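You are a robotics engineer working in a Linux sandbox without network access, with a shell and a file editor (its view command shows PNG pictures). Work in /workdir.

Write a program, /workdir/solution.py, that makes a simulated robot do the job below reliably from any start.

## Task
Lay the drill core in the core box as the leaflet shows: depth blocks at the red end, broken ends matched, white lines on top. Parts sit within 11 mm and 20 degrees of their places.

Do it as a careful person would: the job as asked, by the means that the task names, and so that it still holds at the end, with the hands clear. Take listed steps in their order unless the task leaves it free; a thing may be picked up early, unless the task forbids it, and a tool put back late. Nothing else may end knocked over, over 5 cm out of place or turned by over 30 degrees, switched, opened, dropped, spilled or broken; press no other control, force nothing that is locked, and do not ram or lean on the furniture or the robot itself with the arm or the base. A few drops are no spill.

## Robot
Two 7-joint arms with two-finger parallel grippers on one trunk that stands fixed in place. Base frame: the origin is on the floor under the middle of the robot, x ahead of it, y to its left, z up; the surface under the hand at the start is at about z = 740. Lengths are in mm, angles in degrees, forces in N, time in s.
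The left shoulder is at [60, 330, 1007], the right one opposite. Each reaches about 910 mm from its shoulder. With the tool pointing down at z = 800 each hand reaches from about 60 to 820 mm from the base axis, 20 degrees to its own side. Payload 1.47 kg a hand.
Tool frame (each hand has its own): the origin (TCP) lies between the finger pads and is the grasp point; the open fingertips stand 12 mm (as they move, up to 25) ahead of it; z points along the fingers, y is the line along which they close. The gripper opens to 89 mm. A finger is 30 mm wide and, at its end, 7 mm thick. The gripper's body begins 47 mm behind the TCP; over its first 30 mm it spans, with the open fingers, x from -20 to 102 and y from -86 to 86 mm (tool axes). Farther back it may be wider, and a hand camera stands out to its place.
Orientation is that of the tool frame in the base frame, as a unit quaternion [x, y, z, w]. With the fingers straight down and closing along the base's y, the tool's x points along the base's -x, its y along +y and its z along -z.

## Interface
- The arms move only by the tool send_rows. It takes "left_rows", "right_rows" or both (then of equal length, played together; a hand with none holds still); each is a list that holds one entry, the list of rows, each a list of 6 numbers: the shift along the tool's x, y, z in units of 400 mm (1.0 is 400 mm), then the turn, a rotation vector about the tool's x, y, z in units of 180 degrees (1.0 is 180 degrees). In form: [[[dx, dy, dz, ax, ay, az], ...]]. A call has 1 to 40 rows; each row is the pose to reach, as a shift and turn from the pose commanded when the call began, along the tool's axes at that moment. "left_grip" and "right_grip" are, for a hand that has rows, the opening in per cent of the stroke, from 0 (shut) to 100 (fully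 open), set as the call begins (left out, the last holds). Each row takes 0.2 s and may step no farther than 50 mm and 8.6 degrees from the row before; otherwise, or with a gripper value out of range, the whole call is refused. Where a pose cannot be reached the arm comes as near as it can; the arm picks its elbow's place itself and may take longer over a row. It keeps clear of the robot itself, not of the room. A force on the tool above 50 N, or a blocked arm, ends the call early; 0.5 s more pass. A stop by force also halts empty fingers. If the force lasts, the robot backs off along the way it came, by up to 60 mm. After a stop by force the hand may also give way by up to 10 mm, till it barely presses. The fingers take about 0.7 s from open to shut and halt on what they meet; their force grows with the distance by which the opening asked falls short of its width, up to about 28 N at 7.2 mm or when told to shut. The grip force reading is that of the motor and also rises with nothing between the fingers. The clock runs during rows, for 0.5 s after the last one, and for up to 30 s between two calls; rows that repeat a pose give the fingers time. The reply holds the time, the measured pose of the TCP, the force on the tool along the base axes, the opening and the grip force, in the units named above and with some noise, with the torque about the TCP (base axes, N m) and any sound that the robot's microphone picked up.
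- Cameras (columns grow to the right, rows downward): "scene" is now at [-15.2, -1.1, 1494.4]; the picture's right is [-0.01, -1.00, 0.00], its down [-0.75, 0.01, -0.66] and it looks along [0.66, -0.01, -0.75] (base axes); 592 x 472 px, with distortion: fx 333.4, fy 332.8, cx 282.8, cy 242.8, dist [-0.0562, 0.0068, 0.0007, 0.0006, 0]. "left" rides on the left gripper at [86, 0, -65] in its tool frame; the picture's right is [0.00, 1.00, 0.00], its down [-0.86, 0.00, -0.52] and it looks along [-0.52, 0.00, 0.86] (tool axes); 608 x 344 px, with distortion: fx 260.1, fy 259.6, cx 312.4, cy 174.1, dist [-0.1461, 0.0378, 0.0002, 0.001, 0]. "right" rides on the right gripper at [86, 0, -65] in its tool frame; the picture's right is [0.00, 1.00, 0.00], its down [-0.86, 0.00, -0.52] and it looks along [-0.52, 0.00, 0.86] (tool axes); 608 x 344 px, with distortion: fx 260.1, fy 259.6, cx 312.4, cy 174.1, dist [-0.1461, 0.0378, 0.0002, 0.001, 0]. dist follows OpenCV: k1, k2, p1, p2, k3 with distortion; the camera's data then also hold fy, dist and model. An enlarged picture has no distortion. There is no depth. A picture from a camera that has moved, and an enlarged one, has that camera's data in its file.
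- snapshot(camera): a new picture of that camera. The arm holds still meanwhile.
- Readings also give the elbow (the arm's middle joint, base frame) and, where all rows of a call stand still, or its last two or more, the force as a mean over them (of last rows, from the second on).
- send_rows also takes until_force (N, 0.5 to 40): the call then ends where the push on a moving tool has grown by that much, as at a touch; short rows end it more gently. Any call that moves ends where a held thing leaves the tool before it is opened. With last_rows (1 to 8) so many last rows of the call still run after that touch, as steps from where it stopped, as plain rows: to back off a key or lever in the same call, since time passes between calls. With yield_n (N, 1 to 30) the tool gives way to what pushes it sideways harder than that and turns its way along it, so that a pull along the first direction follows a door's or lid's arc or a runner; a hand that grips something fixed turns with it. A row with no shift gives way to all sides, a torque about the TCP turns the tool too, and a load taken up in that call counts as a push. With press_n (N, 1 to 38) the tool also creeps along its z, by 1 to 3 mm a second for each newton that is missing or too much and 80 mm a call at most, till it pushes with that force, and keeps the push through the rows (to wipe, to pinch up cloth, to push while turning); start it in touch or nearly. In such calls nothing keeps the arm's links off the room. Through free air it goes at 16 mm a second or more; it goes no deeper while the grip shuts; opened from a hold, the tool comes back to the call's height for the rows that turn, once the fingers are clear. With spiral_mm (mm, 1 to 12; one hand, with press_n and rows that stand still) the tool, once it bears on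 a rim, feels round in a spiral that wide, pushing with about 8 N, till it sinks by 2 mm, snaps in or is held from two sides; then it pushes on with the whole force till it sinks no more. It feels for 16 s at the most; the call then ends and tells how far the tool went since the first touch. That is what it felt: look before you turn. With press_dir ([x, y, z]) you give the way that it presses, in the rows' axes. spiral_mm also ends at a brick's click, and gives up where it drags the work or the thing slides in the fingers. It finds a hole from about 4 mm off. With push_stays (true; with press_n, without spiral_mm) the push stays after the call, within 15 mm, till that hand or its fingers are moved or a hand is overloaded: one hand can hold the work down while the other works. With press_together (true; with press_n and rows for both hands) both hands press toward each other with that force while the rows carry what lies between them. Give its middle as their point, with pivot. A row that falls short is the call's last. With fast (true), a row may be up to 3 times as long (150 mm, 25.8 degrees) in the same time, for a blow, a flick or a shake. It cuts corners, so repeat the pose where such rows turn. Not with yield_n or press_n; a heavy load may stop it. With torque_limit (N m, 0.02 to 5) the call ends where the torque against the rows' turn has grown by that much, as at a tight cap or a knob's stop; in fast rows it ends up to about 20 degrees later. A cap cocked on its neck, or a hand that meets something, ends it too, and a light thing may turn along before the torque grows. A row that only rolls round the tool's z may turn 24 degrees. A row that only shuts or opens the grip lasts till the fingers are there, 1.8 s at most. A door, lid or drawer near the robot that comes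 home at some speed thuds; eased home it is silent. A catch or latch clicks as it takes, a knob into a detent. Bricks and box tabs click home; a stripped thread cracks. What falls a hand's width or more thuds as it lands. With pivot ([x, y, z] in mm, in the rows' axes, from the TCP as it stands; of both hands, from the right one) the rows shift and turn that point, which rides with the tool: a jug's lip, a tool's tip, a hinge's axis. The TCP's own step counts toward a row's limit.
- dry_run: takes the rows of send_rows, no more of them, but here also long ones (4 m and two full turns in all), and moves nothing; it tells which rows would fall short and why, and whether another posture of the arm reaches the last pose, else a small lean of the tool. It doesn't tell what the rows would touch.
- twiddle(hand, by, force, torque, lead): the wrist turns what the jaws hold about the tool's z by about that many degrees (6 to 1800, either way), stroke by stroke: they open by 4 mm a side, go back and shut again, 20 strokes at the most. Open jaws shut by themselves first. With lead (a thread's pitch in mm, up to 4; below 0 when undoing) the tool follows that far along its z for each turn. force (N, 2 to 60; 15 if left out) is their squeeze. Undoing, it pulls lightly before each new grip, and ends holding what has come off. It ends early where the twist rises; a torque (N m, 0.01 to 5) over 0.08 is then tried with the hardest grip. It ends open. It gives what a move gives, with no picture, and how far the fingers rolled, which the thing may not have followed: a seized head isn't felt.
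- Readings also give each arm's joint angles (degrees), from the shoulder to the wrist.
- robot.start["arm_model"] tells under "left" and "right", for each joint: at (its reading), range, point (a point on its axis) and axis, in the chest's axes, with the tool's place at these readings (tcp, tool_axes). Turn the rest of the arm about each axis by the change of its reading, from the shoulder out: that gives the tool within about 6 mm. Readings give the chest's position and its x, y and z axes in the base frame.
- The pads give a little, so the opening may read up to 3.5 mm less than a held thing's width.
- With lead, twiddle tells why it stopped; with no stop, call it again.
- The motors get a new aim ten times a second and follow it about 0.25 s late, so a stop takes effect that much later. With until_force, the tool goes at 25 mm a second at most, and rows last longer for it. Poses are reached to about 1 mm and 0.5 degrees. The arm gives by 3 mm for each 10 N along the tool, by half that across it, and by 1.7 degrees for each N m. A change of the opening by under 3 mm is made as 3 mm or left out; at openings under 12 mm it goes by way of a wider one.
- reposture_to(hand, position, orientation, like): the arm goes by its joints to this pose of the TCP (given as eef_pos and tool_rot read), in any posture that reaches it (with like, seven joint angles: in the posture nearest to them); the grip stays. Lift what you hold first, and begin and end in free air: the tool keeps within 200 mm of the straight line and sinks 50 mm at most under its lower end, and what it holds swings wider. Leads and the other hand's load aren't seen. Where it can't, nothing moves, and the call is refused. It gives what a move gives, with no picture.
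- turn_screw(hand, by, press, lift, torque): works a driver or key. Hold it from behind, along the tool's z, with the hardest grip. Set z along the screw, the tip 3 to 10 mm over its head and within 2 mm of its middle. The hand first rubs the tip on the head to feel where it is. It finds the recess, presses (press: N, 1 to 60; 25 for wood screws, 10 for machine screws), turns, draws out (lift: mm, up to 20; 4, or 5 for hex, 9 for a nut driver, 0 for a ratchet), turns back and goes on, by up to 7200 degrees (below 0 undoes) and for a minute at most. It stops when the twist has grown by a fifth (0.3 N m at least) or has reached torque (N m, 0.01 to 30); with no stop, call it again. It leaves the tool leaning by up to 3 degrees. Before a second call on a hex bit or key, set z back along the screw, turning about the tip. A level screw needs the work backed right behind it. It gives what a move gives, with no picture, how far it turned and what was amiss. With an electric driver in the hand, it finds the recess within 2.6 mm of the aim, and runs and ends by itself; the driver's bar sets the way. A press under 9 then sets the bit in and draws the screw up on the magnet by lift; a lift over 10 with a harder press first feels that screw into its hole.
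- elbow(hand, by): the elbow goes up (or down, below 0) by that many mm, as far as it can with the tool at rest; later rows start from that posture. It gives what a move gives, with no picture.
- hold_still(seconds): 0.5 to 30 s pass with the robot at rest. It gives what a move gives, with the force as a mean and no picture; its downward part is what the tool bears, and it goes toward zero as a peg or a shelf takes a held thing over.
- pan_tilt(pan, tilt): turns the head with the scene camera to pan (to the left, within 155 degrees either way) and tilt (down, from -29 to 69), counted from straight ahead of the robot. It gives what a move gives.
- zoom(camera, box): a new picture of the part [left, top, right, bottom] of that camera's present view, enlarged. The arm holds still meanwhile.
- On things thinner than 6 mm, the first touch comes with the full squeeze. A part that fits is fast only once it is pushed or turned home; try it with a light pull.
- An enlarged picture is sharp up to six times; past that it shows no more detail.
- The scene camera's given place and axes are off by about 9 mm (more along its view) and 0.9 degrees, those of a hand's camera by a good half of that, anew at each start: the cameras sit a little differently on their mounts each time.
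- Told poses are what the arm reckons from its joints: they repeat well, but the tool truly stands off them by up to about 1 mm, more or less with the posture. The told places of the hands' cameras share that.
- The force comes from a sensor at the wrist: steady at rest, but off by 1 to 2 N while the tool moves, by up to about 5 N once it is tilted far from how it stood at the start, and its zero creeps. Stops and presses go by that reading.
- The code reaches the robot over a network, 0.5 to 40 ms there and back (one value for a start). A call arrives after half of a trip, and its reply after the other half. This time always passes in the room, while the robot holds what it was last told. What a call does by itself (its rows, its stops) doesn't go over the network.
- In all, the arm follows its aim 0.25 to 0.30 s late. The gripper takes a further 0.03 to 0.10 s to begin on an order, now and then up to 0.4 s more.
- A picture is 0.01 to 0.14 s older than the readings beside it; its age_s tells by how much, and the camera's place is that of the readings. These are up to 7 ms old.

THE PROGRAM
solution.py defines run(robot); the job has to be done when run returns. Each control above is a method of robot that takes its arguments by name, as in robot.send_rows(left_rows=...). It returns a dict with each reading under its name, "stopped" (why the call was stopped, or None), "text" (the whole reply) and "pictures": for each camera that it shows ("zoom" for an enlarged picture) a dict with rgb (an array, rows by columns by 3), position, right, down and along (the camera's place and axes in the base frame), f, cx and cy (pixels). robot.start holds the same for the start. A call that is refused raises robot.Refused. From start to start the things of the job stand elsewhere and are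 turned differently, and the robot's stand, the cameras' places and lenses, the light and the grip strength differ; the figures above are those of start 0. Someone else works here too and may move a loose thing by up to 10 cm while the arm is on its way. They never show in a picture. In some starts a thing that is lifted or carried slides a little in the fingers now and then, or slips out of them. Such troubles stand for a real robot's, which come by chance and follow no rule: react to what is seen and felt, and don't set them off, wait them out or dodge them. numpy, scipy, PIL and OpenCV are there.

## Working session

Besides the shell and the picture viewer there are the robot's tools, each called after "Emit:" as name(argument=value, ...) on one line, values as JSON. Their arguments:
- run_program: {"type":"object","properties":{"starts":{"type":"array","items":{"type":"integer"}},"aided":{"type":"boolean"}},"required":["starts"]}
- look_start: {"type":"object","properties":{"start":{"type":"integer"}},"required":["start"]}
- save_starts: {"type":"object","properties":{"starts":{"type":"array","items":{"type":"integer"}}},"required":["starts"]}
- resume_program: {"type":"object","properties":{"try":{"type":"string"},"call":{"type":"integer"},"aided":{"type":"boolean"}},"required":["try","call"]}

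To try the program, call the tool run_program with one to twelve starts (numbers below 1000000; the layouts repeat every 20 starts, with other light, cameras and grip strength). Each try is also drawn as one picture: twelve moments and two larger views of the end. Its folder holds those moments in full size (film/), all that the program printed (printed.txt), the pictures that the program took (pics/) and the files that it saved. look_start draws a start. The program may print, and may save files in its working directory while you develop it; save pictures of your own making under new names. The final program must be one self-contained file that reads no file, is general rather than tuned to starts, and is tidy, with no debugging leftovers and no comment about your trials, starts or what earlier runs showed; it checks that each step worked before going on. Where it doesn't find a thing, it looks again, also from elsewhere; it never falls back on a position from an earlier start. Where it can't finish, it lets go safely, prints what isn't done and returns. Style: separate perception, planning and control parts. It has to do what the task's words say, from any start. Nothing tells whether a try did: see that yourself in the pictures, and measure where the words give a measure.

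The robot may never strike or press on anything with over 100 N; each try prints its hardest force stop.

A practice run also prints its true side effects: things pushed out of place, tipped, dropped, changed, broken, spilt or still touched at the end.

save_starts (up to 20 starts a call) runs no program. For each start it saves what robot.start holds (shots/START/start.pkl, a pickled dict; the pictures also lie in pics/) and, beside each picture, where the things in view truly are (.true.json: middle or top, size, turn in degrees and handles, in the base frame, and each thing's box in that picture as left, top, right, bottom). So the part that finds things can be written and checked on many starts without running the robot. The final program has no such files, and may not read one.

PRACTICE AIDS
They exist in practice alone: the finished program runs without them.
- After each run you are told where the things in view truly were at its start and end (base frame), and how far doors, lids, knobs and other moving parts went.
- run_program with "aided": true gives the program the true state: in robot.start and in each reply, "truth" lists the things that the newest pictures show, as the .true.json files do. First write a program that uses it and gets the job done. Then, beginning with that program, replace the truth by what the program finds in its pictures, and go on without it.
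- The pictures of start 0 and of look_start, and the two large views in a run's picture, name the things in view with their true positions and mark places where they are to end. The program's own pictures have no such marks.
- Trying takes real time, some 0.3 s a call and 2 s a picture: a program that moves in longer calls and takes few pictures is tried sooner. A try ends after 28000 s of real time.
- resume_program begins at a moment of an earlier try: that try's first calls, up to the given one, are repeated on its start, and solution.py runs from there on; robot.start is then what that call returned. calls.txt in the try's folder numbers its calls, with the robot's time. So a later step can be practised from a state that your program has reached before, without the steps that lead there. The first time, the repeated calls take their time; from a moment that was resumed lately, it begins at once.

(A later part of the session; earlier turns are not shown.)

View /workdir/v/a.png

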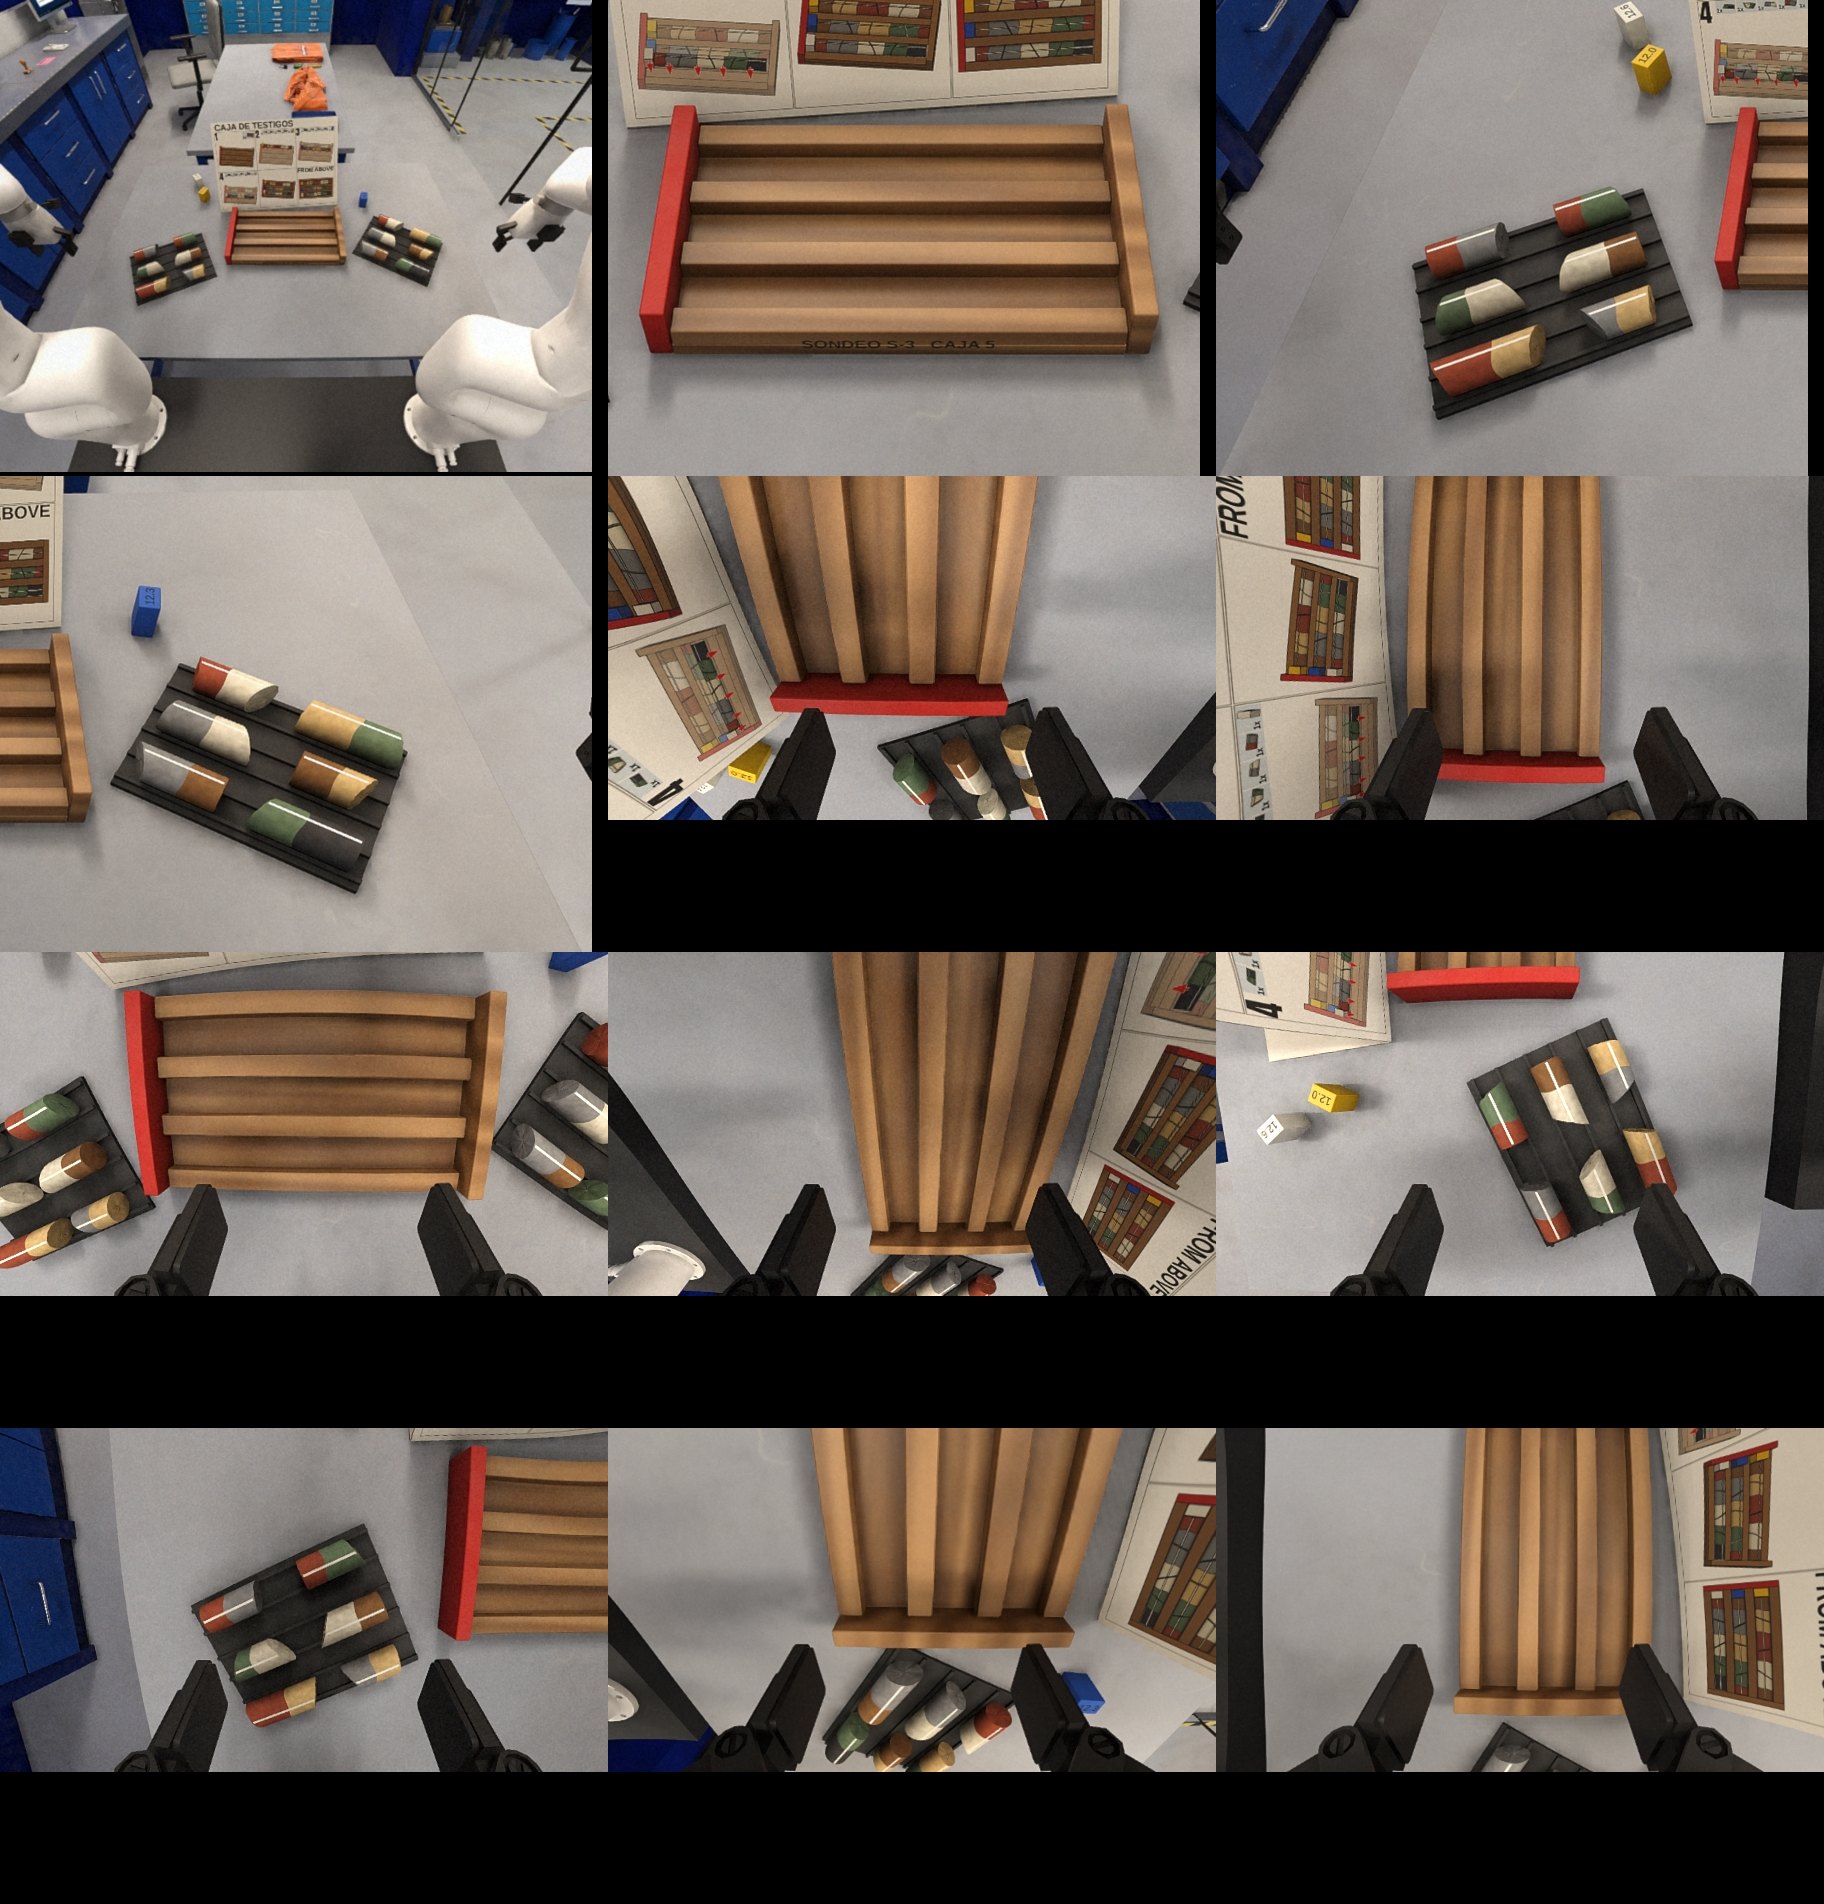

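```bash
cd /workdir && wc -l src/*.py dev/*.py && cat src/a_head.py src/b1_edges.py
```

```text
  221 src/a_head.py
  230 src/b1_edges.py
  191 src/b2_look.py
  238 src/c_plan.py
   65 src/d_ctrl.py
  102 dev/aided_job.py
   53 dev/base.py
   64 dev/boxgeo.py
   58 dev/core.py
   27 dev/data.py
   32 dev/kin.py
   27 dev/leaf.py
   35 dev/leafgeo.py
   37 dev/logger.py
   14 dev/mont.py
   62 dev/piecefit.py
   23 dev/piecegeo.py
   34 dev/survey_job.py
   13 dev/t2.py
   24 dev/t_cal.py
   50 dev/t_col.py
    9 dev/t_find.py
   23 dev/t_fit.py
   24 dev/t_parts.py
   57 dev/truth.py
   12 dev/zoomchk.py
 1725 total
"""Lay the drill core in the core box as the leaflet shows.

Lengths are in mm and angles in degrees.  The file has five parts: the things of the job,
geometry, perception, planning and control; the job itself comes last.
"""
import itertools
from collections import namedtuple

import cv2
import numpy as np
from scipy.ndimage import gaussian_filter1d
from scipy.optimize import least_squares
from scipy.spatial.transform import Rotation

# ======================================================================================
# The things of the job
# ======================================================================================
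# Box frame: origin on the table under its middle, x from the red end along the channels.
TABLE = 740.0
BOX_OUTER, BOX_INNER, BOX_SIDE = 183.0, 165.3, 105.0      # half lengths and half width
FLOOR, DIVIDER, WALL = 12.0, 26.0, 50.0                   # heights
CHANNELS = (62.5, 0.0, -62.5)                             # in the order of the leaflet's steps
CHANNEL_HALF = 20.5
RACK_HALF, RACK_TOP = (120.0, 95.0), 6.0
LEAFLET_WIDTH, LEAFLET_HEIGHT, LEAFLET_LEAN = 424.0, 304.0, 30.0
BLOCK_HALF, BLOCK_BEVEL = np.array([12.0, 18.0, 23.0]), 0.45
RADIUS, REST = 18.0, 17.4                                 # a piece's radius, its axis' height at rest
LINE_HALF, SEAM_SLANT = 1.35, 2.1

# Colours as log(red / green) and log(green / blue) against the table's grey, and log brightness:
# their means and spreads.
COLOURS = {
    "red": ((0.68, 0.31, 4.1), (0.07, 0.06, 0.6)),
    "brown": ((0.36, 0.45, 4.15), (0.035, 0.055, 0.5)),
    "tan": ((0.20, 0.42, 4.7), (0.03, 0.045, 0.55)),
    "cream": ((0.065, 0.155, 4.95), (0.025, 0.03, 0.5)),
    "grey": ((0.02, 0.04, 4.6), (0.02, 0.022, 0.33)),
    "green": ((-0.14, 0.28, 4.3), (0.05, 0.06, 0.6)),
    "black": ((0.01, 0.015, 3.7), (0.035, 0.04, 0.33)),
    "yellow": ((0.26, 1.15, 4.3), (0.08, 0.25, 0.7)),
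    "blue": ((-0.38, -0.56, 4.3), (0.12, 0.11, 0.6)),
    "white": ((0.03, 0.08, 5.0), (0.02, 0.022, 0.4)),
    "table": ((0.0, 0.0, 5.0), (0.018, 0.02, 0.3)),
    "wood": ((0.275, 0.345, 4.65), (0.035, 0.06, 0.4)),
    "paint": ((1.08, 0.13, 4.3), (0.16, 0.05, 0.6)),
    "paper": ((0.05, 0.14, 5.15), (0.025, 0.03, 0.3)),
}

# The leaflet, row by row from the red end.  A piece is its two colours, its length along the
# axis, the slopes dx/dy of its two ends, and the place and wave of the colour change.
LEAFLET = (
    ("yellow", "12.0", (("brown", "tan", 63.6, 0.00, 0.44, (5.3, 1.2, 0.0)),
                ("tan", "red", 87.6, 0.44, -0.25, (-7.1, 0.7, -1.0)),
                ("red", "cream", 70.4, -0.25, 0.64, (-3.6, -0.4, -1.1)),
                ("cream", "brown", 73.7, 0.64, 0.00, (4.1, -1.1, -0.2)))),
    ("blue", "12.3", (("brown", "grey", 82.7, 0.00, -0.53, (-6.5, -0.7, 0.9)),
              ("grey", "tan", 57.4, -0.53, 0.21, (-2.9, 0.4, 1.1)),
              ("tan", "green", 90.4, 0.21, -0.36, (5.5, 1.1, 0.3)),
              ("green", "red", 64.8, -0.36, 0.00, (5.1, 0.9, -0.7)))),
    ("white", "12.6", (("red", "grey", 68.6, 0.00, 0.31, (-2.9, -0.1, -1.1)),
               ("grey", "cream", 78.3, 0.31, -0.62, (4.7, -1.0, -0.4)),
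               ("cream", "green", 60.7, -0.62, 0.49, (5.1, -1.0, 0.7)),
               ("green", "black", 87.8, 0.49, 0.00, (-7.0, 0.0, 1.2)))),
)
LEAFLET_GAP = 1.8


class Part:
    """A block or a piece: x runs along its row, z is up when it lies as it should."""

    def __init__(self, colours, half, slopes=(0.0, 0.0), seam=None, label=None):
        self.colours, self.half, self.slopes, self.seam = colours, np.array(half, float), slopes, seam
        self.label, self.is_block = label, seam is None
        self.name = "-".join(colours) + (" block" if self.is_block else " piece")
        self.place = None       # where it belongs, in the box frame
        self.pose = None        # where it was last seen, in the base frame
        self.laid = None        # where it was last seen once laid, in the box frame


def make_rows():
    rows = []
    for y, (colour, label, pieces) in zip(CHANNELS, LEAFLET):
        row = [Part((colour,), BLOCK_HALF, label=label)]
        row += [Part((a, b), (length / 2, REST, REST), (s0, s1), seam)
                for a, b, length, s0, s1, seam in pieces]
        x = -BOX_INNER - 0.5
        for part in row:
            x += LEAFLET_GAP + part.half[0]
            part.place = Pose((x, y, FLOOR + part.half[2]))
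            x += part.half[0]
        rows.append(row)
    return rows


# ======================================================================================
# Geometry
# ======================================================================================
X, Y, Z = np.eye(3)
LEAFLET_UP = np.array([np.sin(np.radians(LEAFLET_LEAN)), 0.0, np.cos(np.radians(LEAFLET_LEAN))])


def unit(v):
    return v / np.maximum(np.linalg.norm(v, axis=-1, keepdims=True), 1e-9)


def wrap(angle):
    return (angle + 180.0) % 360.0 - 180.0


def azimuth(v):
    return float(np.degrees(np.arctan2(v[1], v[0])))


def turn(vector):
    """Rotation matrix of a rotation vector in degrees."""
    return cv2.Rodrigues(np.radians(np.asarray(vector, float)))[0]


def turn_vector(R):
    return Rotation.from_matrix(R).as_rotvec(degrees=True)


def angle_between(A, B):
    return float(np.degrees(np.arccos(np.clip((np.trace(A.T @ B) - 1) / 2, -1, 1))))


class Pose:
    """A rigid frame; `a @ b` chains frames, `a @ points` maps points out of the frame."""

    def __init__(self, p=(0, 0, 0), R=np.eye(3)):
        self.p, self.R = np.array(p, float), R

    def __matmul__(self, other):
        if isinstance(other, Pose):
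            return Pose(self.p + self.R @ other.p, self.R @ other.R)
        return np.asarray(other, float) @ self.R.T + self.p

    @property
    def inv(self):
        return Pose(-self.p @ self.R, self.R.T)

    @property
    def yaw(self):
        return azimuth(self.R[:, 0])

    def shifted(self, d):
        return Pose(self.p + d, self.R)

    def at_height(self, z):
        return Pose((self.p[0], self.p[1], z), self.R)


def flat_pose(x, y, z, yaw):
    return Pose((x, y, z), turn(yaw * Z))


class Solid(namedtuple("Solid", "pose half")):
    """An oriented box."""

    def distance(self, points):
        d = np.abs((points - self.pose.p) @ self.pose.R) - self.half
        return np.linalg.norm(np.maximum(d, 0), axis=-1) + np.minimum(d.max(-1), 0)

    def hides(self, eye, points):
        """Which points does the box hide from the eye?"""
        start = self.pose.inv @ eye
        way = self.pose.inv @ points - start
        way = np.where(np.abs(way) < 1e-9, 1e-9, way)
        a, b = (-self.half - start) / way, (self.half - start) / way
        enter, leave = np.minimum(a, b).max(-1), np.maximum(a, b).min(-1)
        return (enter < leave) & (leave > 0) & (enter < 1 - 1.5 / np.linalg.norm(way, axis=-1))


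def solid(frame, low, high):
    low, high = np.array(low, float), np.array(high, float)
    return Solid(frame @ Pose((low + high) / 2), np.abs(high - low) / 2)


def box_walls(box):
    return [solid(box, (s * BOX_INNER, -BOX_SIDE, 0), (s * BOX_OUTER, BOX_SIDE, WALL)) for s in (-1, 1)]


def box_solids(box):
    sides = sorted([-BOX_SIDE, BOX_SIDE] + [y + s * CHANNEL_HALF for y in CHANNELS for s in (-1, 1)])
    dividers = [solid(box, (-BOX_INNER, a, 0), (BOX_INNER, b, DIVIDER))
                for a, b in zip(sides[::2], sides[1::2])]
    return box_walls(box) + dividers + [solid(box, (-BOX_OUTER, -BOX_SIDE, 0), (BOX_OUTER, BOX_SIDE, FLOOR))]


def part_solid(part, pose):
    return solid(pose, -part.half - X * RADIUS * abs(part.slopes[0]), part.half + X * RADIUS * abs(part.slopes[1]))


# The hand.  Its heading is the way from the fingers to the camera, its tilt lifts the camera
# about the closing line, and its lean lifts one finger.
STROKE, FINGER_HALF = 88.8, 15.0
CAMERA_PLACE, CAMERA_VIEW = np.array([86.0, 0.0, -65.0]), unit(np.array([-0.52, 0.0, 0.855]))


def hand_axes(heading, tilt=0.0, lean=0.0):
    return turn(heading * Z) @ turn((180.0 + lean) * X) @ turn(tilt * Y)


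def hand_angles(R):
    return np.degrees([np.arctan2(R[0, 1], -R[1, 1]), np.arctan2(R[2, 0], -R[2, 2]),
                       np.arcsin(np.clip(-R[2, 1], -1, 1))])


def fingertip(opening):
    """How far the fingertips stand ahead of the TCP."""
    return float(np.interp(opening, (0, 24, 36, 53, 70, 89), (24.3, 25.0, 24.4, 22.3, 18.5, 12.2)))


def finger_solids(tool, opening, grow=0.0):
    tip, inner = fingertip(opening), opening / 2
    steps = ((0, 18, 7), (18, 34, 12), (34, 50, 24), (50, 72, 42))
    return [solid(tool, (-FINGER_HALF - grow, s * (inner - grow), tip - a + grow),
                  (FINGER_HALF + grow, s * (inner + thick + grow), tip - b))
            for s in (-1, 1) for a, b, thick in steps]


# ======================================================================================
# Perception: pictures, and the fit of a thing's outline to their edges
# ======================================================================================
class Camera:
    """What is learnt about a camera: its error on the mount and its colour cast."""

    def __init__(self):
        self.mount, self.cast = Pose(), np.zeros(2)


class Picture:
    """A picture with its camera's place, and the solids that are known to block its view."""

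    def __init__(self, data, camera, blinds=()):
        self.rgb, self.camera, self.blinds = np.array(data["rgb"], np.float32), camera, list(blinds)
        axes = np.array([data["right"], data["down"], data["along"]], float).T
        self.told = Pose(data["position"], Rotation.from_matrix(axes).as_matrix())
        self.focal = np.array([data["f"], data.get("fy", data["f"])], float)
        self.centre = np.array([data["cx"], data["cy"]], float) - 0.5
        self.lens = np.array(data.get("dist", np.zeros(5)), float)
        self.size = np.array(self.rgb.shape[1::-1])
        self.maps = {}

    @property
    def eye(self):
        return self.told @ self.camera.mount.p

    def project(self, points):
        q = (self.told @ self.camera.mount).inv @ points
        depth = np.maximum(q[..., 2], 1.0)
        x, y = q[..., 0] / depth, q[..., 1] / depth
        k1, k2, p1, p2, k3 = self.lens
        r2 = np.minimum(x * x + y * y, 9.0)
        k = 1 + r2 * (k1 + r2 * (k2 + r2 * k3))
        return np.stack([x * k + 2 * p1 * x * y + p2 * (r2 + 2 * x * x),
                         y * k + 2 * p2 * x * y + p1 * (r2 + 2 * y * y)], -1) * self.focal + self.centre

    def frames(self, pixels, margin=0.0):
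        return ((pixels > margin) & (pixels < self.size - 1 - margin)).all(-1)

    def shows(self, points, blinds=(), margin=3.0):
        seen = self.frames(self.project(points), margin)
        for blind in self.blinds + list(blinds):
            seen &= ~blind.hides(self.eye, points)
        return seen


def sample(image, pixels):
    """The image's values at any array of pixel places."""
    flat = pixels.reshape(-1, 2).astype(np.float32)
    padded = np.resize(flat, (len(flat) // 1024 + 1, 1024, 2))
    values = cv2.remap(image, padded, None, cv2.INTER_LINEAR, borderMode=cv2.BORDER_REPLICATE)
    return values.reshape((-1,) + image.shape[2:])[:len(flat)].reshape(pixels.shape[:-1] + image.shape[2:])


# Points on a thing's edges, in its frame.  Going `inward` over the edge the picture's colour
# changes along `contrast`; where that is zero, any change will do.
Outline = namedtuple("Outline", "points tangents inward contrast")
EDGE_NOISE = 2.0        # pixels
ANY, BRIGHTER = np.zeros(3), unit(np.ones(3))
WOODY, REDDER = unit(np.array([1.0, 0.3, -0.9])), unit(np.array([1.0, -1.0, 0.0]))


def shade(colour):
    red_green, green_blue, brightness = COLOURS[colour][0]
    logs = np.array([red_green, 0.0, -green_blue])
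    return np.exp(logs - logs.mean() + brightness)


def line(start, end, count, inward, contrast=ANY):
    points = np.linspace(start, end, count)
    return Outline(points, *(np.broadcast_to(v, points.shape)
                             for v in (unit(points[-1] - points[0]), inward, contrast)))


def joined(outlines):
    return Outline(*map(np.concatenate, zip(*outlines)))


def box_outline(eye):
    edges = []
    for s in (-1, 1):
        for y, inward in ((CHANNEL_HALF, 1), (CHANNELS[0] - CHANNEL_HALF, -1),
                          (CHANNELS[0] + CHANNEL_HALF, 1), (BOX_SIDE, -1)):
            edges.append(line((-155, s * y, DIVIDER), (155, s * y, DIVIDER), 22, s * inward * Y, WOODY))
        paint = REDDER if s < 0 else WOODY
        for x, inward in ((BOX_OUTER, -1), (BOX_INNER, 1)):
            edges.append(line((s * x, -98, WALL), (s * x, 98, WALL), 25, s * inward * X, paint))
        for t in (-1, 1):
            edges.append(line((s * 170, t * BOX_SIDE, WALL), (s * 178, t * BOX_SIDE, WALL), 3, -t * Y, paint))
    return joined(edges)


def rack_outline(eye):
    (a, b), z = RACK_HALF, RACK_TOP
    return joined([line((-a + 5, s * b, z), (a - 5, s * b, z), 25, -s * Y, -BRIGHTER) for s in (-1, 1)]
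                  + [line((s * a, -b + 5, z), (s * a, b - 5, z), 20, -s * X, -BRIGHTER) for s in (-1, 1)])


def leaflet_outline(eye):
    a, top = LEAFLET_WIDTH / 2, LEAFLET_HEIGHT * LEAFLET_UP
    return joined([line(s * a * Y + 0.04 * top, s * a * Y + 0.96 * top, 25, -s * Y) for s in (-1, 1)]
                  + [line(k * top - 0.97 * a * Y, k * top + 0.97 * a * Y, 30, (1 - 2 * k) * top) for k in (0, 1)])


def block_outline(eye):
    edges, facing = [], np.sign(eye) * (np.abs(eye) > BLOCK_HALF + 0.05 * np.linalg.norm(eye))
    for along, a, b in ((0, 1, 2), (1, 2, 0), (2, 0, 1)):
        for sa, sb in itertools.product((-1, 1), (-1, 1)):
            if facing[a] == sa or facing[b] == sb:
                corner = (sa * np.eye(3)[a] + sb * np.eye(3)[b]) * (BLOCK_HALF - BLOCK_BEVEL)
                way = np.eye(3)[along] * (BLOCK_HALF[along] - 2.5)
                edges.append(line(corner - way, corner + way, int(BLOCK_HALF[along] / 2), -unit(corner)))
    return joined(edges)


def on_mantle(x, angle):
    return np.stack(np.broadcast_arrays(x, RADIUS * np.sin(angle), RADIUS * np.cos(angle)), -1)


def end_at(part, end, angle):
    return (2 * end - 1) * part.half[0] + part.slopes[end] * RADIUS * np.sin(angle)


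def seam_at(part, angle):
    middle, a, b = part.seam
    return middle + SEAM_SLANT * np.sin(angle) + a * np.sin(3 * angle) + b * np.cos(3 * angle)


def piece_outline(part, eye):
    """The rims, the colour change, the two flanks and the white line, as far as they face the eye."""
    def facing(points):
        return np.sum(unit(eye - points) * unit(points * (0, 1, 1)), -1)

    def ring(x_at, contrast, keep):
        points = on_mantle(x_at(angles), angles)
        tangents = unit(on_mantle(x_at(angles + 0.01), angles + 0.01) - points)
        keep = keep | (facing(points) > 0.25)
        return Outline(points[keep], tangents[keep], *(np.tile(v, (keep.sum(), 1)) for v in (X, contrast)))

    angles = np.radians(np.arange(12.0, 350.0, 8.0))
    edges = [ring(lambda a: seam_at(part, a), unit(shade(part.colours[1]) - shade(part.colours[0])), False)]
    for end, s in enumerate((-1, 1)):
        normal = s * unit(np.array([1.0, -part.slopes[end], 0.0]))
        edges.append(ring(lambda a: end_at(part, end, a), ANY, unit(eye - s * part.half[0] * X) @ normal > 0.2))
    toward = np.arctan2(eye[1], eye[2])
    spread = np.arccos(RADIUS / max(np.hypot(eye[1], eye[2]), RADIUS + 1))
    for s in (-1, 1):
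        flank, stripe = toward + s * spread, s * LINE_HALF / RADIUS
        for angle, inward, contrast in ((flank, -on_mantle(0, flank), ANY), (stripe, -s * Y, BRIGHTER)):
            edge = line(on_mantle(end_at(part, 0, angle) + 4, angle), on_mantle(end_at(part, 1, angle) - 4, angle),
                        16, unit(inward), contrast)
            if contrast is ANY or facing(edge.points).mean() > 0.3:
                edges.append(edge)
    return joined(edges)


def outline_of(part):
    return block_outline if part.is_block else lambda eye: piece_outline(part, eye)


Edges = namedtuple("Edges", "points pixels normals found")


def find_edges(picture, outline, pose, reach, blinds):
    """Search across each visible point of an outline for the picture's edge."""
    shape = outline(pose.inv @ picture.eye)
    seen = picture.shows(pose @ shape.points, blinds)
    points, tangents, inward, contrast = (a[seen] for a in shape)
    pixels, ahead, inside = picture.project(pose @ np.array([points, points + tangents, points + inward]))
    along = unit(ahead - pixels)
    normals = along[:, ::-1] * (-1, 1)
    normals *= np.where(np.sum((inside - pixels) * normals, -1) < 0, -1, 1)[:, None]
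    steps = np.arange(-reach - 2, reach + 2.1, 0.5)
    across = pixels[:, None] + steps[:, None] * normals[:, None]
    profiles = sum(sample(picture.rgb, across + k * along[:, None]) for k in (-1.5, 0, 1.5)) / 3
    change = gaussian_filter1d(profiles, 1.6, axis=1, order=1, mode="nearest")
    change /= np.sqrt(profiles.mean((1, 2)) + 20.0)[:, None, None]
    strength = np.where(contrast.any(1)[:, None], np.einsum("nsc,nc->ns", change, contrast),
                        np.linalg.norm(change, axis=2))
    before, here, after = strength[:, 2:-4], strength[:, 3:-3], strength[:, 4:-2]
    peaks = np.where((here >= before) & (here > after), here, 0.0)
    best = np.arange(len(points)), (peaks * np.exp(-0.5 * (steps[3:-3] / reach) ** 2)).argmax(1)
    bend = np.minimum(before[best] - 2 * here[best] + after[best], -1e-6)
    shift = steps[3:-3][best[1]] + np.clip(0.25 * (before[best] - after[best]) / bend, -0.5, 0.5)
    return Edges(points, pixels + shift[:, None] * normals, normals, peaks[best] > 0.12)


def nudge(step):
    return Pose(step[:3], turn(step[3:]))


Fit = namedtuple("Fit", "pose support count")


def fit(pictures, outline, pose, spread, reaches=(7, 4, 2), blinds=(), mount_spread=None):
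    """Move a thing until its outline lies on the pictures' edges.

    `spread` tells how far it may be off, as shifts and turns in its own frame.  With
    `mount_spread`, the mount of the pictures' camera is corrected as well.  The support of the
    fit is the share of the visible outline that has an edge under it.
    """
    camera, mount = pictures[0].camera, pictures[0].camera.mount
    spreads = np.array(spread if mount_spread is None else [*spread, *mount_spread], float)

    def place(x):
        if mount_spread is not None:
            camera.mount = mount @ nudge(x[6:] * spreads[6:])
        return pose @ nudge(x[:6] * spreads[:6])

    def errors(x):
        now = place(x)
        return np.concatenate([np.sum((picture.project(now @ e.points) - e.pixels) * e.normals, -1)
                               for picture, e in zip(pictures, edges)])

    x = np.zeros(len(spreads))
    for reach in reaches:
        edges = [find_edges(picture, outline, place(x), reach, blinds) for picture in pictures]
        found = np.concatenate([e.found for e in edges])
        error = errors(x)
        slopes = np.stack([(errors(x + d) - error) / 1e-3 for d in 1e-3 * np.eye(len(x))], 1)
        start = x
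        for softness in np.geomspace(reach / 2, reach / 4, 6):
            left = error + slopes @ (x - start)
            weighted = slopes.T * (found / (1 + (left / softness) ** 2) / EDGE_NOISE ** 2)
            x = x - np.linalg.solve(weighted @ slopes + np.eye(len(x)), weighted @ left + x)
    support = found * np.exp(-0.5 * (errors(x) / 0.8) ** 2)
    return Fit(place(x), support.sum() / max(len(support), 1), len(support))
```

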